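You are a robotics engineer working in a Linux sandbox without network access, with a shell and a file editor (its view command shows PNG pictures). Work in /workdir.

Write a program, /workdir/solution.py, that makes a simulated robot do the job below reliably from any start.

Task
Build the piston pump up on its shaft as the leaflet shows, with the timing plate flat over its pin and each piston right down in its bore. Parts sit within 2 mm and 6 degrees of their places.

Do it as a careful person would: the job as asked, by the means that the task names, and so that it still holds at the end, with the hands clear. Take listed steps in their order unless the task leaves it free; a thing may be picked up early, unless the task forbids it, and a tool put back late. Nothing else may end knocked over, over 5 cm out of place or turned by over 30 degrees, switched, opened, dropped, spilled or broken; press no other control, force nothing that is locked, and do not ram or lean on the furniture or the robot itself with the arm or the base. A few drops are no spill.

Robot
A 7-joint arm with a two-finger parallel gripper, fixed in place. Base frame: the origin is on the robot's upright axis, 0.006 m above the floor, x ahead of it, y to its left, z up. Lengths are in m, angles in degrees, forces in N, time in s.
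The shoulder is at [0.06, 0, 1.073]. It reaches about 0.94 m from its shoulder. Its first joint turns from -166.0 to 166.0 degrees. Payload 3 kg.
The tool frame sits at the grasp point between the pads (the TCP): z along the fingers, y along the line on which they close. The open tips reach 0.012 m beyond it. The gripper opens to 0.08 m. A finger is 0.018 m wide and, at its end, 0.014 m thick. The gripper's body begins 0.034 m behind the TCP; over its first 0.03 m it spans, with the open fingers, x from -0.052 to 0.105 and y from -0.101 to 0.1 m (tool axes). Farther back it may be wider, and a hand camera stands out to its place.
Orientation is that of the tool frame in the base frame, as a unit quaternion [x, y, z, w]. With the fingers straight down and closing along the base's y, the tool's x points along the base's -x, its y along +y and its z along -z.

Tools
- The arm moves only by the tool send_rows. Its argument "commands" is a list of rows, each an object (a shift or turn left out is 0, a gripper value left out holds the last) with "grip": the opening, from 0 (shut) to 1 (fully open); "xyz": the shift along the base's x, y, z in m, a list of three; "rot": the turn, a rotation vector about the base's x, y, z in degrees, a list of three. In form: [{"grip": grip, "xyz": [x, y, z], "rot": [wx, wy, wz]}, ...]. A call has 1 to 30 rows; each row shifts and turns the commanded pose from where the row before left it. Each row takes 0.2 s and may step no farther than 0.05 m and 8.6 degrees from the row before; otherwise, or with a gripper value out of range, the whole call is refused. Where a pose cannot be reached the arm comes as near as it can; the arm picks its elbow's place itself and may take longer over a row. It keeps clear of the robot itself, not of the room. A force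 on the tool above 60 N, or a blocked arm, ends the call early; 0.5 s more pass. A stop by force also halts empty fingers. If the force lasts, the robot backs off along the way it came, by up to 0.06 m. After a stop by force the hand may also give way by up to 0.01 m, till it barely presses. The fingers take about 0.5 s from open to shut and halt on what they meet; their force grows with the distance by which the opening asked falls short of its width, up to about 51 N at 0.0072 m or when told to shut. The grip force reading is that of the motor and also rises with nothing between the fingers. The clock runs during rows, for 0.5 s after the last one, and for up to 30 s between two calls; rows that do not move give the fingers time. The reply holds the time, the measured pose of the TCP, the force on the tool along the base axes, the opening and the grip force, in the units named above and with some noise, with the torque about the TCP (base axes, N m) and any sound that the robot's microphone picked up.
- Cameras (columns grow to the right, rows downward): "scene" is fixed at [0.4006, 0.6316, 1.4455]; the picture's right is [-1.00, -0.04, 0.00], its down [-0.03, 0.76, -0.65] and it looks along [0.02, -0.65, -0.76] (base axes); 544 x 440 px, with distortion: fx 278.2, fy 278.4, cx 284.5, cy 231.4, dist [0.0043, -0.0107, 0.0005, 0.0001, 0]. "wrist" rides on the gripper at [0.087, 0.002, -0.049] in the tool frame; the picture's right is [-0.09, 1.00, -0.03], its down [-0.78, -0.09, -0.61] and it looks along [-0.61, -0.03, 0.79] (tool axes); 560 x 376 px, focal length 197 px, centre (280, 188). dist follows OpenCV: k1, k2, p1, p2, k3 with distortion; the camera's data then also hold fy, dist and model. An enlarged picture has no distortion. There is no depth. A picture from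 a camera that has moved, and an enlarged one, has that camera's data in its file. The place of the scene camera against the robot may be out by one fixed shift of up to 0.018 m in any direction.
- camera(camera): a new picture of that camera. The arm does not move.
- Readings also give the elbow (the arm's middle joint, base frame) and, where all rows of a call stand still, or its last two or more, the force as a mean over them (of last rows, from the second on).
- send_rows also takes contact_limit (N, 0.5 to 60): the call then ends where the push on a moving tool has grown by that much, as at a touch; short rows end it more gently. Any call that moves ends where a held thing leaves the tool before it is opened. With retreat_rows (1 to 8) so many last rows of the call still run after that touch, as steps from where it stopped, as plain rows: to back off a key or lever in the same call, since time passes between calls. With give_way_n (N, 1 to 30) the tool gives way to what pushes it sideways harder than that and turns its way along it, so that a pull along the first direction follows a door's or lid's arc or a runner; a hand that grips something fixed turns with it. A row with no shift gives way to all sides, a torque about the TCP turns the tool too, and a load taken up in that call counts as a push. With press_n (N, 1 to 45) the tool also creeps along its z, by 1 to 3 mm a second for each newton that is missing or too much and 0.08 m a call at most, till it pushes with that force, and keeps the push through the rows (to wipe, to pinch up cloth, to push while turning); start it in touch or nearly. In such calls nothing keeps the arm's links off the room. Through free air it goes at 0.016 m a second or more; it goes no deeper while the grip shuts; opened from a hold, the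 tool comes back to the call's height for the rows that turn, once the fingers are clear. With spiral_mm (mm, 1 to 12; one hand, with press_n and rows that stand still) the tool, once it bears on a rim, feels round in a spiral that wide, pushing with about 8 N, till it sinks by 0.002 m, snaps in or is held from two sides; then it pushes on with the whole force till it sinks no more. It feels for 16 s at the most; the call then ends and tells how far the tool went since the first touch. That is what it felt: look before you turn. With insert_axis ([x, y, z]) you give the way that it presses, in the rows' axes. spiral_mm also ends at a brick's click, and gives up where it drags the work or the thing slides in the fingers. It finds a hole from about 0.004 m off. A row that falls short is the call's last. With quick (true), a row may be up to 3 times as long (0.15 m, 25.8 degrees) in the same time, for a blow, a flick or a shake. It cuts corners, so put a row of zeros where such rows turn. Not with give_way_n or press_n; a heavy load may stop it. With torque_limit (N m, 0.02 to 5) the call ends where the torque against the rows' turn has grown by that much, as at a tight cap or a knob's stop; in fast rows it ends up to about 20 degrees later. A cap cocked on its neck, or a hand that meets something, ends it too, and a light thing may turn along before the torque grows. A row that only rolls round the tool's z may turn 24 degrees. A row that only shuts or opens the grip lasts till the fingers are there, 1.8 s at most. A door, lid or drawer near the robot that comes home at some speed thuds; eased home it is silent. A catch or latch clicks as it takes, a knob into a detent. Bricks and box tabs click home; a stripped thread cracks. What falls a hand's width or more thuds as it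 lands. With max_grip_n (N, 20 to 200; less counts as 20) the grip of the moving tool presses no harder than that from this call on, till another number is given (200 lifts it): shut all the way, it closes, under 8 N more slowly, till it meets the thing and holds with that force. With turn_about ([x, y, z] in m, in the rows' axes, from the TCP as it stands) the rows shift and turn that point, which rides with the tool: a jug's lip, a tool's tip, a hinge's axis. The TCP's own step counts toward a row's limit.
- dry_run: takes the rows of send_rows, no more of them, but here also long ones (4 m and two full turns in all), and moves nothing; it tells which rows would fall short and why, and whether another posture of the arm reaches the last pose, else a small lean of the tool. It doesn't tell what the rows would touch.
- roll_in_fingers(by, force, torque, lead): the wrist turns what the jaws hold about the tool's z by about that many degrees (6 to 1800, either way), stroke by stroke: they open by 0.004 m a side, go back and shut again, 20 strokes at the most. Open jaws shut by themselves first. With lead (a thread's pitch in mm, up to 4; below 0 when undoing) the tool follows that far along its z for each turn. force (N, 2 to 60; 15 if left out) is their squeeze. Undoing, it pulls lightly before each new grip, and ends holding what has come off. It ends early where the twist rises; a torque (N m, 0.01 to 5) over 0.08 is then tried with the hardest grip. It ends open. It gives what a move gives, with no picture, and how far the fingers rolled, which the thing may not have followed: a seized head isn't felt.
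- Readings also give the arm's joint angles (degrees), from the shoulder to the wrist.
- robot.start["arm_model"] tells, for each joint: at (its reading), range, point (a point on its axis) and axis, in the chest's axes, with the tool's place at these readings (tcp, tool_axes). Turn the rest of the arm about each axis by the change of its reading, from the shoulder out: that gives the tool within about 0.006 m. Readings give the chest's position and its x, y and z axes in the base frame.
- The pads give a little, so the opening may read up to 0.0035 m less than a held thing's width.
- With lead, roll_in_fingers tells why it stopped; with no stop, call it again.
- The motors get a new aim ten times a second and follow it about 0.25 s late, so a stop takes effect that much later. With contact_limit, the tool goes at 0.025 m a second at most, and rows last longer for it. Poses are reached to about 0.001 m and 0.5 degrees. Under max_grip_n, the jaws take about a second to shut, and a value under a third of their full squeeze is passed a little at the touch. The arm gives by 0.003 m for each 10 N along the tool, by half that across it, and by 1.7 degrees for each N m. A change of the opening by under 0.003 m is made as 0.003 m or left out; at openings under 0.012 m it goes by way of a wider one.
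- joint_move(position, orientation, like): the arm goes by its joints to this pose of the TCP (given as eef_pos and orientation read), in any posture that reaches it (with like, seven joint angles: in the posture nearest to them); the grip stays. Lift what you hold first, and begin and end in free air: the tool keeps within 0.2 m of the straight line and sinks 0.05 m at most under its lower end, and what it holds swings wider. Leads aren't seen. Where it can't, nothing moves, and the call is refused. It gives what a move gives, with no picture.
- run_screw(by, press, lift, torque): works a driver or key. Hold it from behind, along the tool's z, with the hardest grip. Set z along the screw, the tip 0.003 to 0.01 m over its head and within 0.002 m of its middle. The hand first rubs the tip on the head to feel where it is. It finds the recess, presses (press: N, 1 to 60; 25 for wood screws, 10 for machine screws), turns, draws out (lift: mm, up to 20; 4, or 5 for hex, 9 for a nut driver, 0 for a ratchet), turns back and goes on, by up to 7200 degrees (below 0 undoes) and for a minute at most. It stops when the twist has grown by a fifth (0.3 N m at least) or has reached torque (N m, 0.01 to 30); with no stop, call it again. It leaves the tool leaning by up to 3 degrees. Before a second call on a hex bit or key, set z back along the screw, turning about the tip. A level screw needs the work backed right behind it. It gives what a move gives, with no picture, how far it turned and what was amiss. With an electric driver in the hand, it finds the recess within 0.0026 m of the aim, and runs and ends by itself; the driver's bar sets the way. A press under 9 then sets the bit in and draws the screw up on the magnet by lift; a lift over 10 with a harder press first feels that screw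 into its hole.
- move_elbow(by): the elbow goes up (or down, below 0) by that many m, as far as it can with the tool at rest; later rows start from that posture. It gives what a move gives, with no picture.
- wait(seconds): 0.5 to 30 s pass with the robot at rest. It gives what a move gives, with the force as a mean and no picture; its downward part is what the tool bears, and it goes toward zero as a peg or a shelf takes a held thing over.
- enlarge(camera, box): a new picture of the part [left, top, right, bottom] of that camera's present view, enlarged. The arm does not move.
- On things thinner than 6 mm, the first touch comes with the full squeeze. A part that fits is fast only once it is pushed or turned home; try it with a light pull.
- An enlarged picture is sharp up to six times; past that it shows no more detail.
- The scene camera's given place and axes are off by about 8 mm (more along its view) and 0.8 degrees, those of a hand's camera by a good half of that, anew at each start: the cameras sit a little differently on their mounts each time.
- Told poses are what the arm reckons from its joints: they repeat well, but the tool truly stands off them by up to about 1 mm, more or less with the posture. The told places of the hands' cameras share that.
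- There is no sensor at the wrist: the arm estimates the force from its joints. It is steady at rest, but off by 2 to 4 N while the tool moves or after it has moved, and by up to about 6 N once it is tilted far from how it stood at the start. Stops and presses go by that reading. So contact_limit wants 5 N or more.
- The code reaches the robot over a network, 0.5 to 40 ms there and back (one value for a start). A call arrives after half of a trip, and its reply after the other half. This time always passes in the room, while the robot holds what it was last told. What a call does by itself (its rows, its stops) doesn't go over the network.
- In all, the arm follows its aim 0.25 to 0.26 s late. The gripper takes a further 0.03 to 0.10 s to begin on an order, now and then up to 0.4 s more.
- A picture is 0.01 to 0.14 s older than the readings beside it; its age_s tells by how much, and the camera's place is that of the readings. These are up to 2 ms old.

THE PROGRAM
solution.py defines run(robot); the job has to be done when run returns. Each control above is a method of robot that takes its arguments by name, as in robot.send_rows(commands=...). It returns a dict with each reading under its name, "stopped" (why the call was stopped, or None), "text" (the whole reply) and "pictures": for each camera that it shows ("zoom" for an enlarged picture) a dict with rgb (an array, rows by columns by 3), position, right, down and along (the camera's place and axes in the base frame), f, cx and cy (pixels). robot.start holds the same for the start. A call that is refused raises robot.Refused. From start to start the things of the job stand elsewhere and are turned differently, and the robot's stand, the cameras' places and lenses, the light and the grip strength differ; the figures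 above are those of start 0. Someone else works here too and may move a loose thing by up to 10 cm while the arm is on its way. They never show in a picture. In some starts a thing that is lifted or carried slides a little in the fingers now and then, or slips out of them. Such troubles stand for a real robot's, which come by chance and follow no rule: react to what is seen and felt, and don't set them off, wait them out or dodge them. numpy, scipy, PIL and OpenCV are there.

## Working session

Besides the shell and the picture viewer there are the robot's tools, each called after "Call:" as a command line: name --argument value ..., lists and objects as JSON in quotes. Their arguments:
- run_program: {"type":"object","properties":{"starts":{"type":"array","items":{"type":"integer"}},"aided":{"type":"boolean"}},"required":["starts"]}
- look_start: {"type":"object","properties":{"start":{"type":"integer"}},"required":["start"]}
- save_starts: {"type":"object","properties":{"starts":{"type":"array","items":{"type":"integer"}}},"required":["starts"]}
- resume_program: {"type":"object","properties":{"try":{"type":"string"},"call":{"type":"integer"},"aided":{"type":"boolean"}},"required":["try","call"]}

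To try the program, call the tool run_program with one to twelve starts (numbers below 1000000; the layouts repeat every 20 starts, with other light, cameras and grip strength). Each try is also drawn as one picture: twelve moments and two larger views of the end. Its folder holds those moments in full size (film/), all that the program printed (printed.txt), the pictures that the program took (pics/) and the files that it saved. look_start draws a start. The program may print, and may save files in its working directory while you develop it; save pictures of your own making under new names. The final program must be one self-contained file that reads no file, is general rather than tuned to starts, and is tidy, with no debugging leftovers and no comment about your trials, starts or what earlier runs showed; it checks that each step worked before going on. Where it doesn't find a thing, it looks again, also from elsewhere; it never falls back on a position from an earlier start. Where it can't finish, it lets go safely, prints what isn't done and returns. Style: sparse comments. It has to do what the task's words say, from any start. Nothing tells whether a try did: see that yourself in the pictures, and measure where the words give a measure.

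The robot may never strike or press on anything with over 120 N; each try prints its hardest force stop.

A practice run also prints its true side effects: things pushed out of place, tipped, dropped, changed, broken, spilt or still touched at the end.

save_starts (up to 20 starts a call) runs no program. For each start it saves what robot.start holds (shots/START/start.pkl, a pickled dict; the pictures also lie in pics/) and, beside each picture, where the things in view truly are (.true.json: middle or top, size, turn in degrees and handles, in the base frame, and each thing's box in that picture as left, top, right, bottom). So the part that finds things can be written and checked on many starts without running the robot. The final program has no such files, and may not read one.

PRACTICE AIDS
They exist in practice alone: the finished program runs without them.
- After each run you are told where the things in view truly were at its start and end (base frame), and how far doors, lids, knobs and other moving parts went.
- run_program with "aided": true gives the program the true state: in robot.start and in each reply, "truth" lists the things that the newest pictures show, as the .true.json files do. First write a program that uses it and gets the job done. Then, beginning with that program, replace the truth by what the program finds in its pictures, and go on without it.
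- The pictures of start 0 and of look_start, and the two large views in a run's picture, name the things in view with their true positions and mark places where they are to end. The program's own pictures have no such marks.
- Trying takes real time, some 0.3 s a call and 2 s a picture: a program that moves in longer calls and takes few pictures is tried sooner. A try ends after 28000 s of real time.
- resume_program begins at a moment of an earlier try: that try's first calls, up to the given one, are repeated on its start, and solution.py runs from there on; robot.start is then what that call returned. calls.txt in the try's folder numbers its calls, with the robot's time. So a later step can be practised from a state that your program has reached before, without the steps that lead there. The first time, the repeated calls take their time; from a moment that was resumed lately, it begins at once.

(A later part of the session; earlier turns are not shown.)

```bash
cd /workdir && wc -l src/*.py && cat src/a_geometry.py src/b_vision.py
```

```text
  344 src/a_geometry.py
  343 src/b_vision.py
  184 src/c_robot.py
  296 src/d_bench.py
  458 src/e_job.py
 1625 total
"""Builds the piston pump up on its shaft, guided by the wrist camera.

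Lengths are in mm, angles in degrees, poses are 4 x 4 matrices. A part's frame
lies in the middle of its top face, the port block's in the middle of its port face.
"""
import functools
import itertools
from collections import namedtuple

import cv2
import numpy as np
from numpy.lib.stride_tricks import sliding_window_view
from numpy.linalg import inv, norm
from scipy.optimize import least_squares
from scipy.spatial.transform import Rotation

BENCH_HEIGHT = 750.0
USUAL_SCALE = 0.965
SEVENTH = 360 / 7


# ---------------------------------------------------------------- geometry

def frame(axes, origin=(0, 0, 0)):
    pose = np.eye(4)
    pose[:3, :3], pose[:3, 3] = axes, origin
    return pose


def shift(x, y, z):
    return frame(np.eye(3), (x, y, z))


def turn(axes, angles):
    return frame(Rotation.from_euler(axes, angles, degrees=True).as_matrix())


def twist(v):
    return frame(Rotation.from_rotvec(v[3:6], degrees=True).as_matrix(), v[:3])


def nudged(pose, v):
    """The pose shifted, and turned about its own origin, along the outer axes."""
    return frame(twist(v)[:3, :3] @ pose[:3, :3], pose[:3, 3] + v[:3])


def between(a, b):
    """The nudge that takes pose a to pose b."""
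    spin = Rotation.from_matrix(b[:3, :3] @ a[:3, :3].T).as_rotvec(degrees=True)
    return np.r_[b[:3, 3] - a[:3, 3], spin]


def apply(pose, points):
    return np.asarray(points, float) @ pose[:3, :3].T + pose[:3, 3]


def raised(pose, by):
    return shift(0, 0, by) @ pose


def polar(r, angle):
    a = np.radians(angle)
    return np.stack([r * np.cos(a), r * np.sin(a)], -1)


def bearing(v):
    return np.degrees(np.arctan2(v[1], v[0]))


def wrap(angle, period=360):
    return (angle + period / 2) % period - period / 2


def lean(pose):
    return np.degrees(np.arccos(np.clip(pose[2, 2], -1, 1)))


def solid(r, bottom, top, at=(0, 0), half=(0, 0)):
    """An upright prism: a rectangle of the given half sides, grown by r."""
    return np.array([*at, *half, r, bottom, top], float)


def distance(prism, points):
    x, y, a, b, r, bottom, top = prism
    dx, dy = abs(points[..., 0] - x) - a, abs(points[..., 1] - y) - b
    side = np.hypot(np.maximum(dx, 0), np.maximum(dy, 0)) + np.minimum(np.maximum(dx, dy), 0) - r
    end = np.maximum(bottom - points[..., 2], points[..., 2] - top)
    return np.hypot(np.maximum(side, 0), np.maximum(end, 0)) + np.minimum(np.maximum(side, end), 0)


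# ---------------------------------------------------------------- shapes

class Shape:
    """Edge samples (point, tangent, side from which it shows) and solids, at nominal size."""

    def __init__(self, *solids):
        self.solids = solids
        self.edges = np.zeros((0, 9))
        self.walls = []

    def ring(self, r, z, at=(0, 0), face=(0, 1), n=32, span=(0, 360)):
        u = polar(1, span[0] + (np.arange(n) + 0.5) / n * (span[1] - span[0]))
        one = np.ones(n)
        rows = np.c_[at + r * u, z * one, -u[:, 1], u[:, 0], 0 * one, face[0] * u, face[1] * one]
        self.edges = np.vstack([self.edges, rows])

    def line(self, a, b, face, n):
        a, b = np.array(a, float), np.array(b, float)
        rows = [np.r_[p, (b - a) / norm(b - a), face] for p in np.linspace(a, b, n + 2)[1:-1]]
        self.edges = np.vstack([self.edges, rows])

    def polygon(self, sides, r, z, first, at=(0, 0), face=(0, 1), n=4):
        step = 360 / sides
        for a in first + step * np.arange(sides):
            self.line([*(at + polar(r, a)), z], [*(at + polar(r, a + step)), z],
                      [*polar(face[0], a + step / 2), face[1]], n)

    def rim(self, r, chamfer, z=0, **arc):
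        self.ring(r - chamfer, z, **arc)
        self.ring(r, z - chamfer, face=(1, 0.8), **arc)

    def hole(self, r, chamfer, z=0, **arc):
        self.ring(r + chamfer, z, **arc)
        self.ring(r, z - chamfer, face=(-1, 0.8), **arc)

    def underside(self, face, height):
        """Adds the edges of another shape's top face as the bottom face."""
        self.edges = np.vstack([self.edges, face.edges * np.tile([1, 1, -1], 3) - height * np.eye(9)[2]])

    def facing(self, eye):
        rows = [self.edges]
        for r, bottom, top, n in self.walls:
            if norm(eye[:2]) > 2 * r:
                off = np.degrees(np.arccos(r / norm(eye[:2])))
                for xy in polar(r, bearing(eye) + np.array([off, -off])):
                    rows.append([[*xy, z, 0, 0, 1, *eye[:2], 0] for z in np.linspace(bottom, top, n)])
        points, tangents, side = np.hsplit(np.vstack(rows), 3)
        view = eye - points
        # Of a face that is turned away, only the outer rim can show.
        away, outer = view[:, 2] * side[:, 2] < 0, np.cross(side, tangents)[:, 2] > 0
        side[away] *= np.outer(outer[away], [1, 1, 0])
        seen = (view * side).sum(1) > 0.15 * norm(view, axis=1) * norm(side, axis=1)
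        return points[seen], tangents[seen]


BORES = polar(19, 90 + SEVENTH * np.arange(7))
PIN = np.array([0, -23.2])
SHAFT_TOP = 81.0
JIG_TOP = -25.5
MAT_TOP = -42.5
MAT = Shape(solid(0, -90, MAT_TOP, (0, -88), (400, 160)), solid(0, -90, MAT_TOP - 8, half=(900, 900)))
LEAFLET_ROOM = Shape(*[solid(0, -90, z, (0, 205 + z / 2), (270, 100)) for z in range(-20, 240, 30)])


def disc_shape(r, chamfer, height):
    s = Shape(solid(r, -height, 0))
    s.rim(r, chamfer, n=56)
    s.ring(r, 0.3 - height, face=(1, 0), n=40)
    return s


def block_shape(close):
    """From afar the jig's outline tells how the block is turned; close by, its spline and pin."""
    s = Shape(solid(6, 39.6, SHAFT_TOP), solid(7.9, 0, 39.6), solid(34, -1, 0),
              solid(13, -27, -0.6, half=(29, 29)), solid(0, MAT_TOP, JIG_TOP, half=(75, 60)))
    s.ring(33.95, 0, n=96)
    s.rim(6, 1.5, SHAFT_TOP)
    s.walls.append((5.98, 44, 78, 14))
    for at in itertools.product((-64, 64), (-49, 49)):
        s.polygon(6, 5.6, -24.6, 0, at, n=3)
    if close:
        s.ring(1.8, 3.75, PIN, (-1, 0.2), 20)
        s.ring(1.8, 0, PIN, (1, 0.2), 20)
        s.polygon(7, 8.24, 38.2, -90, face=(1, 0.7))
        s.polygon(7, 8.24, 0, -90, face=(1, 0))
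        for u in polar(1, -90 + SEVENTH * np.arange(7)):
            s.line([*8.24 * u, 0], [*8.24 * u, 38], [*u, 0.1], 8)
    else:
        for (x, y, z), side in itertools.product(((74.1, 59.2, JIG_TOP), (40.6, 40.6, -0.6)), (-1, 1)):
            s.line([side * x, -0.8 * y, z], [side * x, 0.8 * y, z], [0, 0, 1], 20)
            s.line([-0.8 * x, side * y, z], [0.8 * x, side * y, z], [0, 0, 1], 20)
    return s


def timing_shape():
    s = disc_shape(28.55, 0.45, 6)
    s.hole(8.62, 0.9)
    s.hole(2.68, 0.9, at=PIN, n=24)
    for first, last in ((-51.7, 51.7), (128.3, 231.7)):
        s.hole(21.55, 0.9, span=(first, last), n=16)
        s.rim(16.45, 0.9, span=(first, last), n=12)
        s.hole(2.55, 0.9, at=polar(19, first), span=(first - 180, first), n=8)
        s.hole(2.55, 0.9, at=polar(19, last), span=(last, last + 180), n=8)
    return s


def barrel_shape():
    s, bottom = disc_shape(28, 0.55, 40), Shape()
    s.walls.append((27.95, -37, -3, 14))
    for end in (s, bottom):
        end.polygon(7, 9.46, 0, -90)
        end.polygon(7, 8.55, -0.85, -90, face=(-1, 0.8))
    for at in BORES:
        s.hole(6.25, 0.72, at=at, n=20)
    bottom.ring(27.45, 0, n=56)
    s.underside(bottom, 40)
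    return s


def guide_shape():
    s, bottom = Shape(solid(8.25, -6, 0), solid(11, -14, -6)), Shape()
    s.rim(8.25, 0.72)
    s.ring(6.34, -0.62, face=(-1, 0.8))
    s.rim(11, 0.42, -6, n=40)
    s.ring(8.25, -6, face=(1, 0))
    s.ring(11, -13.75, face=(1, 0), n=40)
    s.walls += [(11, -13, -7, 4), (8.25, -5, -1, 4)]
    bottom.ring(10.6, 0, n=40)
    bottom.hole(6.34, 0.62)
    s.underside(bottom, 14)
    return s


def retainer_shape():
    s = disc_shape(28.5, 0.42, 4)
    s.hole(8.45, 0.74)
    for at in BORES:
        s.hole(6.5, 0.69, at=at, n=20)
    return s


def piston_shape():
    s = Shape(solid(7.6, -10, 0), solid(6, -55, -10))
    s.rim(7.68, 0.5)
    s.ring(4.3, 0, n=16)
    s.ring(4.9, 0, n=16)
    s.ring(7.6, -9.8, face=(1, 0))
    s.ring(6, -53.4, face=(1, 0))
    s.walls += [(7.6, -9, -1, 6), (6, -52, -12, 24)]
    return s


def thrust_shape():
    s = disc_shape(28.5, 0.72, 8)
    s.hole(6.38, 1.0)
    return s


def plain_shape(shape):
    """Only the outer rims and walls: it looks the same however it is spun."""
    s = Shape(*shape.solids)
    radii = norm(shape.edges[:, :2], axis=1)
    s.edges, s.walls = shape.edges[radii > radii.max() - 1], shape.walls
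    return s


@functools.cache
def hand_shape(opening):
    fingers = [solid(0, bottom, top, (0, side * (opening / 2 + y)), half) for side in (-1, 1)
               for bottom, top, y, half in ((-7, 11.7, 7, (8.7, 7)), (-20, -7, 15, (9.5, 7)),
                                            (-35, -20, 17, (11, 10)))]
    return Shape(*fingers, solid(0, -45, -35, half=(17, 101)), solid(0, -105, -45, half=(22, 103)),
                 solid(0, -82, -39, (-40, 0), (12, 15)), solid(0, -78, -38, (85, 0), (21, 22)),
                 solid(0, -200, -95, (0, -22), (45, 68)))


@functools.cache
def hand_points(opening):
    points = []
    for x, y, a, b, _, bottom, top in hand_shape(opening).solids:
        step = 3 if top > -30 else 6 if top > -90 else 15
        ticks = [np.linspace(low, high, int((high - low) / step) + 2)
                 for low, high in ((x - a, x + a), (y - b, y + b), (bottom, top))]
        grid = np.stack(np.meshgrid(*ticks), -1)
        skin = np.ones(grid.shape[:3], bool)
        skin[1:-1, 1:-1, 1:-1] = False
        points.append(grid[skin])
    return np.vstack(points)


class Body:
    """A shape at a pose; `support` is the share of its edges that a picture showed."""

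    def __init__(self, shape, pose, scale=1.0, support=0.0):
        self.shape, self.pose, self.scale, self.support = shape, pose, scale, support

    @property
    def place(self):
        return self.pose[:3, 3]

    def at(self, pose, support=0.0):
        return Body(self.shape, pose, self.scale, support)

    def point(self, *local):
        return apply(self.pose, np.array(local) * self.scale)

    def local(self, points):
        return apply(inv(self.pose), points) / self.scale

    def distance(self, points):
        local = self.local(points)
        return self.scale * np.min([distance(s, local) for s in self.shape.solids], 0)

    def corners(self):
        return apply(self.pose, self.scale * self.shape.edges[:, :3])

    def hides(self, points, eye):
        start, eye = self.local(points), self.local(eye)
        rays = start + np.linspace(0.08, 0.9, 28)[:, None, None] ** 2 * (eye - start)
        return np.any([(distance(s, eye) > 5) & (distance(s, start) > 0.4) & (distance(s, rays).min(0) < 0.3)
                       for s in self.shape.solids], 0)

    def outline(self, eye, others=()):
        """The edge samples that show from `eye`, as pairs of nearby points in the shape's frame."""
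        points, tangents = self.shape.facing(self.local(eye))
        places = apply(self.pose, points * self.scale)
        hidden = self.hides(places, eye) if len(self.shape.solids) > 1 else np.zeros(len(points), bool)
        for body in others:
            hidden |= body.hides(places, eye) | (body.distance(places) < -0.6)
        return np.stack([points, points + 0.1 * tangents])[:, ~hidden]


class Part:
    """top: its top face over the port face once fitted. period: its symmetry, 0 if round.
    bite: how far the fingertips reach below its top. entry: the height at which it meets the pump.
    gap: how far over its seat it may be let go. tilts: of the hand, the preferred one first."""

    def __init__(self, name, shape, warm, width, height, top, period, bite, entry, gap, tilts):
        self.name, self.shape, self.warm, self.width, self.height, self.top = name, shape, warm, width, height, top
        self.period, self.bite, self.entry, self.gap, self.tilts = period, bite, entry, gap, tilts


UPRIGHT_FIRST = (0, 15, -15, 30, -30, 45, -45)
BLOCK, BLOCK_FROM_AFAR = block_shape(True), block_shape(False)
# The shaft is longer than the fingers: for the timing plate it has to pass beside the palm.
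TIMING = Part("timing plate", timing_shape(), True, 57, 6, 6, 360, 7.5, SHAFT_TOP, 3.5, (45, 40, 50, 0, 20, -20))
BARREL = Part("barrel", barrel_shape(), False, 56, 40, 46, SEVENTH, 10.5, SHAFT_TOP, 3, (0, 45, 20, -20))
GUIDE = Part("retainer guide", guide_shape(), True, 22, 14, 60, 0, 12.4, SHAFT_TOP, 3, UPRIGHT_FIRST)
RETAINER = Part("retainer plate", retainer_shape(), False, 57, 4, 58, SEVENTH, 9, SHAFT_TOP, 2, UPRIGHT_FIRST)
PISTON = Part("piston", piston_shape(), True, 15.2, 55, 69, 0, 11.5, 69, 22, UPRIGHT_FIRST)
THRUST = Part("thrust plate", thrust_shape(), False, 57, 8, 77, 0, 12, SHAFT_TOP, 2, UPRIGHT_FIRST)
PARTS = {part.shape: part for part in (TIMING, BARREL, GUIDE, RETAINER, PISTON, THRUST)}


# ---------------------------------------------------------------- vision

RESTING = (8, 8, 2, 0.02, 0.02, 10)
SLIDING = (3, 3, 0.001, 0.001, 0.001, 0.5)
SWIVELLING = (1, 1, 0.001, 0.001, 0.001, 3)
FREE = (4, 4, 4, 5, 5, 5)
FAINT, LIKELY, SURE, CLEAR = 0.35, 0.41, 0.48, 0.6


def camera_pose(picture):
    axes = np.array([picture["right"], picture["down"], picture["along"]]).T
    return frame(Rotation.from_matrix(axes).as_matrix(), 1000 * np.array(picture["position"]))


def edge_field(image):
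    """Edge strength (0 to 1) and doubled direction as complex numbers, blind to polarity."""
    gx = cv2.Sobel(image, cv2.CV_32F, 1, 0, scale=0.125)
    gy = cv2.Sobel(image, cv2.CV_32F, 0, 1, scale=0.125)
    power = (gx * gx + gy * gy).mean(2)
    floor = max(1.0, 8 * float(np.median(power))) + 0.5 * cv2.GaussianBlur(power, (0, 0), 2)
    parts = np.dstack([(gx * gx - gy * gy).mean(2), (2 * gx * gy).mean(2)]) / (power + floor)[..., None]
    return cv2.GaussianBlur(parts, (0, 0), 0.7).view(np.complex64)[..., 0]


def peaks(score, least, spacing):
    top = cv2.dilate(score, np.ones((2 * spacing + 1,) * 2, np.uint8))
    rows, cols = np.nonzero((score >= top) & (score > least))
    return sorted(zip(rows, cols), key=lambda cell: -score[cell])


def warmth(rgb):
    return (rgb[..., 0] - rgb[..., 2]) / (rgb.sum(-1) + 30)


def coppery(rgb):
    """How surely (0 to 1) a colour is that of copper or brass."""
    red = 5 * (rgb[..., 1] - rgb[..., 2]) < rgb[..., 0] - rgb[..., 2]
    return ~red * np.clip((warmth(rgb) - 0.1) / 0.1, 0, 1)


class Shot:
    """A picture with its camera. `fix` corrects the camera's told pose."""

    def __init__(self, picture, fix):
        self.rgb = picture["rgb"].astype(np.float32)
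        self.image = cv2.GaussianBlur(20 * np.sqrt(self.rgb + 16), (0, 0), 0.7)
        self.size = np.array(self.rgb.shape[1::-1])
        self.f, self.centre = picture["f"], np.array([picture["cx"], picture["cy"]]) - 0.5
        self.told = camera_pose(picture)
        self.pose = self.told @ fix
        self.grain = max(1.5, 2.5 * float(np.median(abs(np.diff(self.image, axis=1)))))
        self.fields = {}

    @property
    def eye(self):
        return self.pose[:3, 3]

    def pixels(self, seen):
        return self.centre + self.f * seen[..., :2] / np.maximum(seen[..., 2:], 1)

    def project(self, points):
        return self.pixels(apply(inv(self.pose), points))

    def shows(self, pixels, margin=4):
        return ((pixels > margin) & (pixels < self.size - 1 - margin)).all(-1)

    def ray(self, pixel):
        ray = self.pose[:3, :3] @ np.r_[(pixel - self.centre) / self.f, 1]
        return ray / norm(ray)

    def at_height(self, point, z):
        return self.eye + (point - self.eye) * (z - self.eye[2]) / (point[2] - self.eye[2])

    def sample(self, image, pixels):
        return cv2.remap(image, pixels.astype(np.float32), None, cv2.INTER_LINEAR,
                         borderMode=cv2.BORDER_REPLICATE)

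    def from_above(self, image, middle, half, step):
        """The image laid out on the level plane through `middle`: values, places, validity."""
        x, y = np.meshgrid(*[np.arange(-half, half, step)] * 2)
        places = middle + np.dstack([x, y, 0 * x])
        pixels = self.project(places)
        return self.sample(image, pixels), places, self.shows(pixels)

    def field(self, shrink, pad):
        if (shrink, pad) not in self.fields:
            small = cv2.resize(self.image, None, fx=1 / shrink, fy=1 / shrink, interpolation=cv2.INTER_AREA)
            self.fields[shrink, pad] = sliding_window_view(np.pad(edge_field(small), (pad, pad + 1)),
                                                           (2 * pad + 1,) * 2)
        return self.fields[shrink, pad]

    def marks(self, pixels, normals, reach):
        """Offsets and strengths (0 to 1) of the strongest edges along each normal."""
        offsets = np.arange(-reach - 1, reach + 1.01, 0.5)
        across = pixels[:, None] + offsets[:, None] * normals[:, None]
        along = (normals[:, ::-1] * [1, -1])[:, None]
        strip = [self.sample(self.image, across + k * along) for k in range(-2, 3)]
        profile = np.mean(strip, 0)
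        slope = norm(profile[:, 2:] - profile[:, :-2], axis=2) / np.sqrt(3)
        askew = np.mean(np.square(strip[3] - strip[1]), 2)[:, 2:-2]
        a, b, c = slope[:, :-2], slope[:, 1:-1], slope[:, 2:]
        peak = (b > a) & (b >= c)
        where = offsets[2:-2] + 0.25 * peak * (a - c) / np.minimum(a - 2 * b + c, -1e-6)
        strength = peak * b ** 2 / (b ** 2 + self.grain ** 2 + 3 * askew)
        best = np.argsort(-strength, 1)[:, :6]
        return np.take_along_axis(where, best, 1), np.take_along_axis(strength, best, 1)


def normals_of(pairs):
    tangents = pairs[1] - pairs[0]
    return tangents[:, ::-1] * [1, -1] / (norm(tangents, axis=1, keepdims=True) + 1e-12)


def snap(views, spread, widths):
    """Finds the parameters that lay model edges on the pictures' edges.

    views: (shot, outline, function from parameters to the shape's matrix in the camera).
    spread: how far each parameter is expected from 0. Returns them and the edges' support.
    """
    x = np.zeros(len(spread))
    stiffness = 1 / np.square(spread)
    for width in widths:
        found = []
        for shot, outline, placed in views:
            pairs = shot.pixels(apply(placed(x), outline))
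            inside = shot.shows(pairs[0])
            if inside.sum() < 12:
                return x, 0.0
            points, pixels, normals = outline[0, inside], pairs[0, inside], normals_of(pairs)[inside]
            slopes = [((shot.pixels(apply(placed(x + 1e-3 * e), points)) - pixels) * normals).sum(1) / 1e-3
                      for e in np.eye(len(x))]
            found.append((np.transpose(slopes), *shot.marks(pixels, normals, np.ceil(2.5 * width + 1))))
        slopes, offsets, strengths = (np.vstack(column) for column in zip(*found))
        step = np.zeros(len(x))
        for _ in range(10):
            likely = strengths * np.exp(-0.5 * ((offsets - (slopes @ step)[:, None]) / width) ** 2)
            weights = likely / (likely.sum(1, keepdims=True) + 0.15)
            step = np.linalg.solve(slopes.T @ (slopes * weights.sum(1)[:, None]) + np.diag(stiffness),
                                   slopes.T @ (weights * offsets).sum(1) - stiffness * x)
        x = x + step
    return x, float(likely.max(1).mean())


def refine(shot, body, spread, others=(), widths=(2.5, 1.5, 1, 1)):
    to_camera, size = inv(shot.pose), frame(body.scale * np.eye(3))
    view = (shot, body.outline(shot.eye, others), lambda x: to_camera @ nudged(body.pose, x) @ size)
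    x, support = snap([view], spread, widths)
    return body.at(nudged(body.pose, x), support)


def locate(shot, guesses, reach, spread=RESTING, others=(), keep=3):
    """Slides each guessed body up to `reach` over the picture and refines the best matches."""
    per_mm = shot.f / max(apply(inv(shot.pose), guesses[0].place)[2], 40)
    shrink = max(1, int(round(0.45 * per_mm)))
    pad = int(np.ceil(reach * per_mm / shrink))
    windows = shot.field(shrink, pad)
    matches = []
    for body in guesses:
        pairs = shot.project(apply(body.pose, body.scale * body.outline(shot.eye, others)))
        inside = shot.shows(pairs[0])
        if inside.sum() < max(20, 0.6 * len(inside)):
            continue
        cols, rows = np.round((pairs[0, inside] + 0.5) / shrink - 0.5).astype(int).T
        directions = (normals_of(pairs)[inside] @ [1, -1j]) ** 2
        score = np.tensordot(directions.astype(np.complex64), windows[rows, cols], 1).real / len(rows)
        cell = np.unravel_index(score.argmax(), score.shape)
        ray = shot.ray(shot.project(body.place) + shrink * (np.array(cell[::-1]) - pad))
        place = shot.eye + ray * norm(body.place - shot.eye)
        if spread[2] < spread[0]:
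            place = shot.at_height(place, body.place[2])
        matches.append((score[cell], body.at(frame(body.pose[:3, :3], place))))
    matches.sort(key=lambda match: -match[0])
    widths = np.geomspace(1.2 * shrink + 0.5, 1, 4).tolist() + [1]
    return max((refine(shot, body, spread, others, widths) for _, body in matches[:keep]),
               key=lambda body: body.support, default=guesses[0].at(guesses[0].pose))


def colour_fits(shot, body):
    """Whether a part has its colour on top or at the side."""
    part = PARTS[body.shape]
    r, z = part.width / 2, -6 if part is GUIDE else 0
    top = np.c_[polar(r - 1.5, np.arange(0, 360, 15)), np.full(24, z)]
    side = np.c_[polar(r, bearing(body.local(shot.eye)) + np.linspace(-50, 50, 24)), np.full(24, z - 3.5)]
    colours = shot.sample(shot.rgb, shot.project(apply(body.pose, body.scale * np.stack([top, side]))))
    warm = np.median(warmth(colours), 1)
    return warm.max() > 0.09 if part.warm else warm.min() < 0.17


def colour_match(shot, body):
    """How exactly (0 to 1) a piston's head or the guide covers a patch of its colour."""
    pixels = shot.project(body.corners()[body.shape.edges[:, 2] > -15])
    middle, step = pixels.mean(0), np.ptp(pixels, axis=0).max() / 40
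    model = np.zeros((64, 64), np.uint8)
    cv2.fillConvexPoly(model, cv2.convexHull(np.int32((pixels - middle) / step + 32.5)), 1)
    patch = coppery(shot.sample(shot.rgb, middle + step * np.dstack(np.meshgrid(*[np.arange(-32, 32)] * 2))))
    return np.minimum(model, patch).sum() / np.maximum(model, patch).sum()


def judged(shot, body):
    """A loose part with a support that also heeds its colour."""
    if PARTS[body.shape] in (PISTON, GUIDE):
        return body.at(body.pose, (body.support + colour_match(shot, body)) / 2)
    return body.at(body.pose, body.support * colour_fits(shot, body))


def confirmed(shot, body):
    return body.support > CLEAR or judged(shot, body).support > LIKELY


def spun(body, period, step=6):
    return [body.at(body.pose @ turn("z", a)) for a in np.arange(0, period or 1, step)]


def on_its_side(body):
    return 40 < lean(body.pose) < 140


def lying_piston(body):
    return body.shape is PISTON.shape and on_its_side(body)


def middle_of(body):
    return body.point(0, 0, -PARTS[body.shape].height / 2)


def turned_over(body):
    return body.at(body.pose @ shift(0, 0, -body.scale * PARTS[body.shape].height) @ turn("y", 180))


def tumbled(shape, middle, scale, angle):
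    """A shape round a place, leaning by the angle to every side."""
    rise = shift(0, 0, scale * np.ptp(shape.edges[:, 2]) / 2)
    return [Body(shape, shift(*middle) @ turn("ZY", [toward, angle]) @ rise, scale)
            for toward in np.linspace(0, 360, 1 + int(39 * np.sin(np.radians(angle))), endpoint=False)]


def detail(shot, body):
    return np.sqrt(body.outline(shot.eye).shape[1])


def evidence(shot, body):
    """Of two readings that fit equally well, the one that explains more edges is the better."""
    return judged(shot, body).support * detail(shot, body)


def either_end(shot, body, reach, others):
    """Fits a part of which neither the spin nor the upper end is known. A plate's faces are alike."""
    part = PARTS[body.shape]
    ways = [way for way in (body, turned_over(body))
            if part in (BARREL, GUIDE) or way.local(shot.eye)[2] >= -part.height / 2]
    return max((locate(shot, spun(way, part.period), reach, FREE, others) for way in ways),
               key=lambda seen: evidence(shot, seen))


def readings(shot, part, middle, scale, others):
    """Fits of a part that lies anyhow round a place."""
    angles = {GUIDE: (0, 25, 90, 115, 155, 180), BARREL: (0, 12, 25, 38, 70, 90)}.get(part, (0, 10, 20, 32, 45, 58))
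    shape = part.shape if part is GUIDE else plain_shape(part.shape)
    fits = [locate(shot, tumbled(shape, middle, scale, angle), 2 + part.width / 2, FREE, others) for angle in angles]
    if part is GUIDE:
        return fits
    return [either_end(shot, Body(part.shape, fit.pose, scale), 1, others)
            for fit in sorted(fits, key=lambda fit: -fit.support)[:2] if fit.support > LIKELY]


def likeliest(shot, fits):
    return max((fit for fit in fits if judged(shot, fit).support > SURE),
               key=lambda fit: evidence(shot, fit), default=None)


def ring_kernel(inner, outer, size):
    r = np.hypot(*np.mgrid[-size:size + 1, -size:size + 1])
    ring = ((r >= inner) & (r <= outer)).astype(np.float32)
    return ring / ring.sum()


def green_rings(shot, middle):
    """Places that look like the port block: green round a grey face, dark further out."""
    rgb, places, valid = shot.from_above(shot.rgb, middle, 450, 3)
    green = valid * (rgb[..., 1] - np.maximum(rgb[..., 0], rgb[..., 2])) / (rgb.sum(2) + 30)
    face, body, around = (cv2.filter2D(green, -1, ring_kernel(a, b, 24)) for a, b in ((0, 9), (12, 14), (21, 24)))
    return [places[cell] for cell in peaks(body - np.maximum(face, around), 0.015, 15)]


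def level_edges(shot, middle, half, step):
    """The edge field on the level plane through `middle`, with its places and validity."""
    soft = cv2.GaussianBlur(shot.image, (0, 0), max(0.3, 0.5 * step * shot.f / norm(middle - shot.eye)))
    image, places, valid = shot.from_above(soft, middle, half, step)
    return edge_field(image) * valid, places, valid


def round_spots(shot, middle, half, radius):
    """Places of level circles of about this radius at the height of `middle`."""
    step = 1.2
    field, places, _ = level_edges(shot, middle, half, step)
    size = int(radius / step) + 2
    y, x = np.mgrid[-size:size + 1, -size:size + 1]
    ring, angle = ring_kernel(radius / step - 0.6, radius / step + 0.6, size), 2 * np.arctan2(y, x)
    score = (cv2.filter2D(field.real.copy(), -1, ring * np.cos(angle))
             + cv2.filter2D(field.imag.copy(), -1, ring * np.sin(angle)))
    return [places[cell] for cell in peaks(score, 0.2, 12)[:6]]


def warm_spots(shot, middle, half):
    """Places of small copper or brass patches, as seen on the plane through `middle`."""
    rgb, places, valid = shot.from_above(shot.rgb, middle, half, 1.0)
    warm = valid * coppery(rgb)
    score = cv2.GaussianBlur(warm, (0, 0), 6) - cv2.GaussianBlur(warm, (0, 0), 20)
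    return [places[cell] for cell in peaks(score, 0.12, 7)[:20]]


def busy_spots(shot, middle, half):
    field, places, _ = level_edges(shot, middle, half, 2)
    score = cv2.GaussianBlur((abs(field) > 0.6).astype(np.float32), (0, 0), 10)
    return [places[cell] for cell in peaks(score, 0.12, 8)[:16]]


def stem_of(shot, head):
    """The level direction in which a bundle of lines, a shiny stem, leaves a piston's head; else None."""
    half, step = 48, 0.6
    field = level_edges(shot, head, half, step)[0]
    ways = np.exp(1j * np.radians(np.arange(360)))
    strip = np.add.outer(np.arange(8, 44), 1j * np.arange(-6, 6.1, step)).ravel()
    cells = np.round((half * (1 + 1j) + np.outer(ways, strip)) / step)
    score = -(field[cells.imag.astype(int), cells.real.astype(int)].mean(1) / ways ** 2).real
    way = ways[score.argmax()]
    return np.array([way.real, way.imag, 0]) if score.max() > 0.25 else None


def fallen_piston(sights, scale):
    """The piston that suits these sights (eye, head, stem); what they leave open is taken as level."""
    level = np.diag([0, 0, 0.004])
    weight, total, planes = level.copy(), level @ sights[0][1], level.copy()
    for eye, head, stem in sights:
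        ray = (head - eye) / norm(head - eye)
        across, normal = np.eye(3) - np.outer(ray, ray), np.cross(ray, stem)
        weight, total, planes = weight + across, total + across @ head, planes + np.outer(normal, normal)
    axis = np.linalg.eigh(planes)[1][:, 0]
    axis *= -np.sign(np.cross(ray, axis) @ normal)
    pose = shift(*np.linalg.solve(weight, total)) @ turn("ZY", [bearing(axis), np.degrees(np.arccos(axis[2]))])
    return Body(PISTON.shape, pose @ shift(0, 0, 5 * scale), scale)
```

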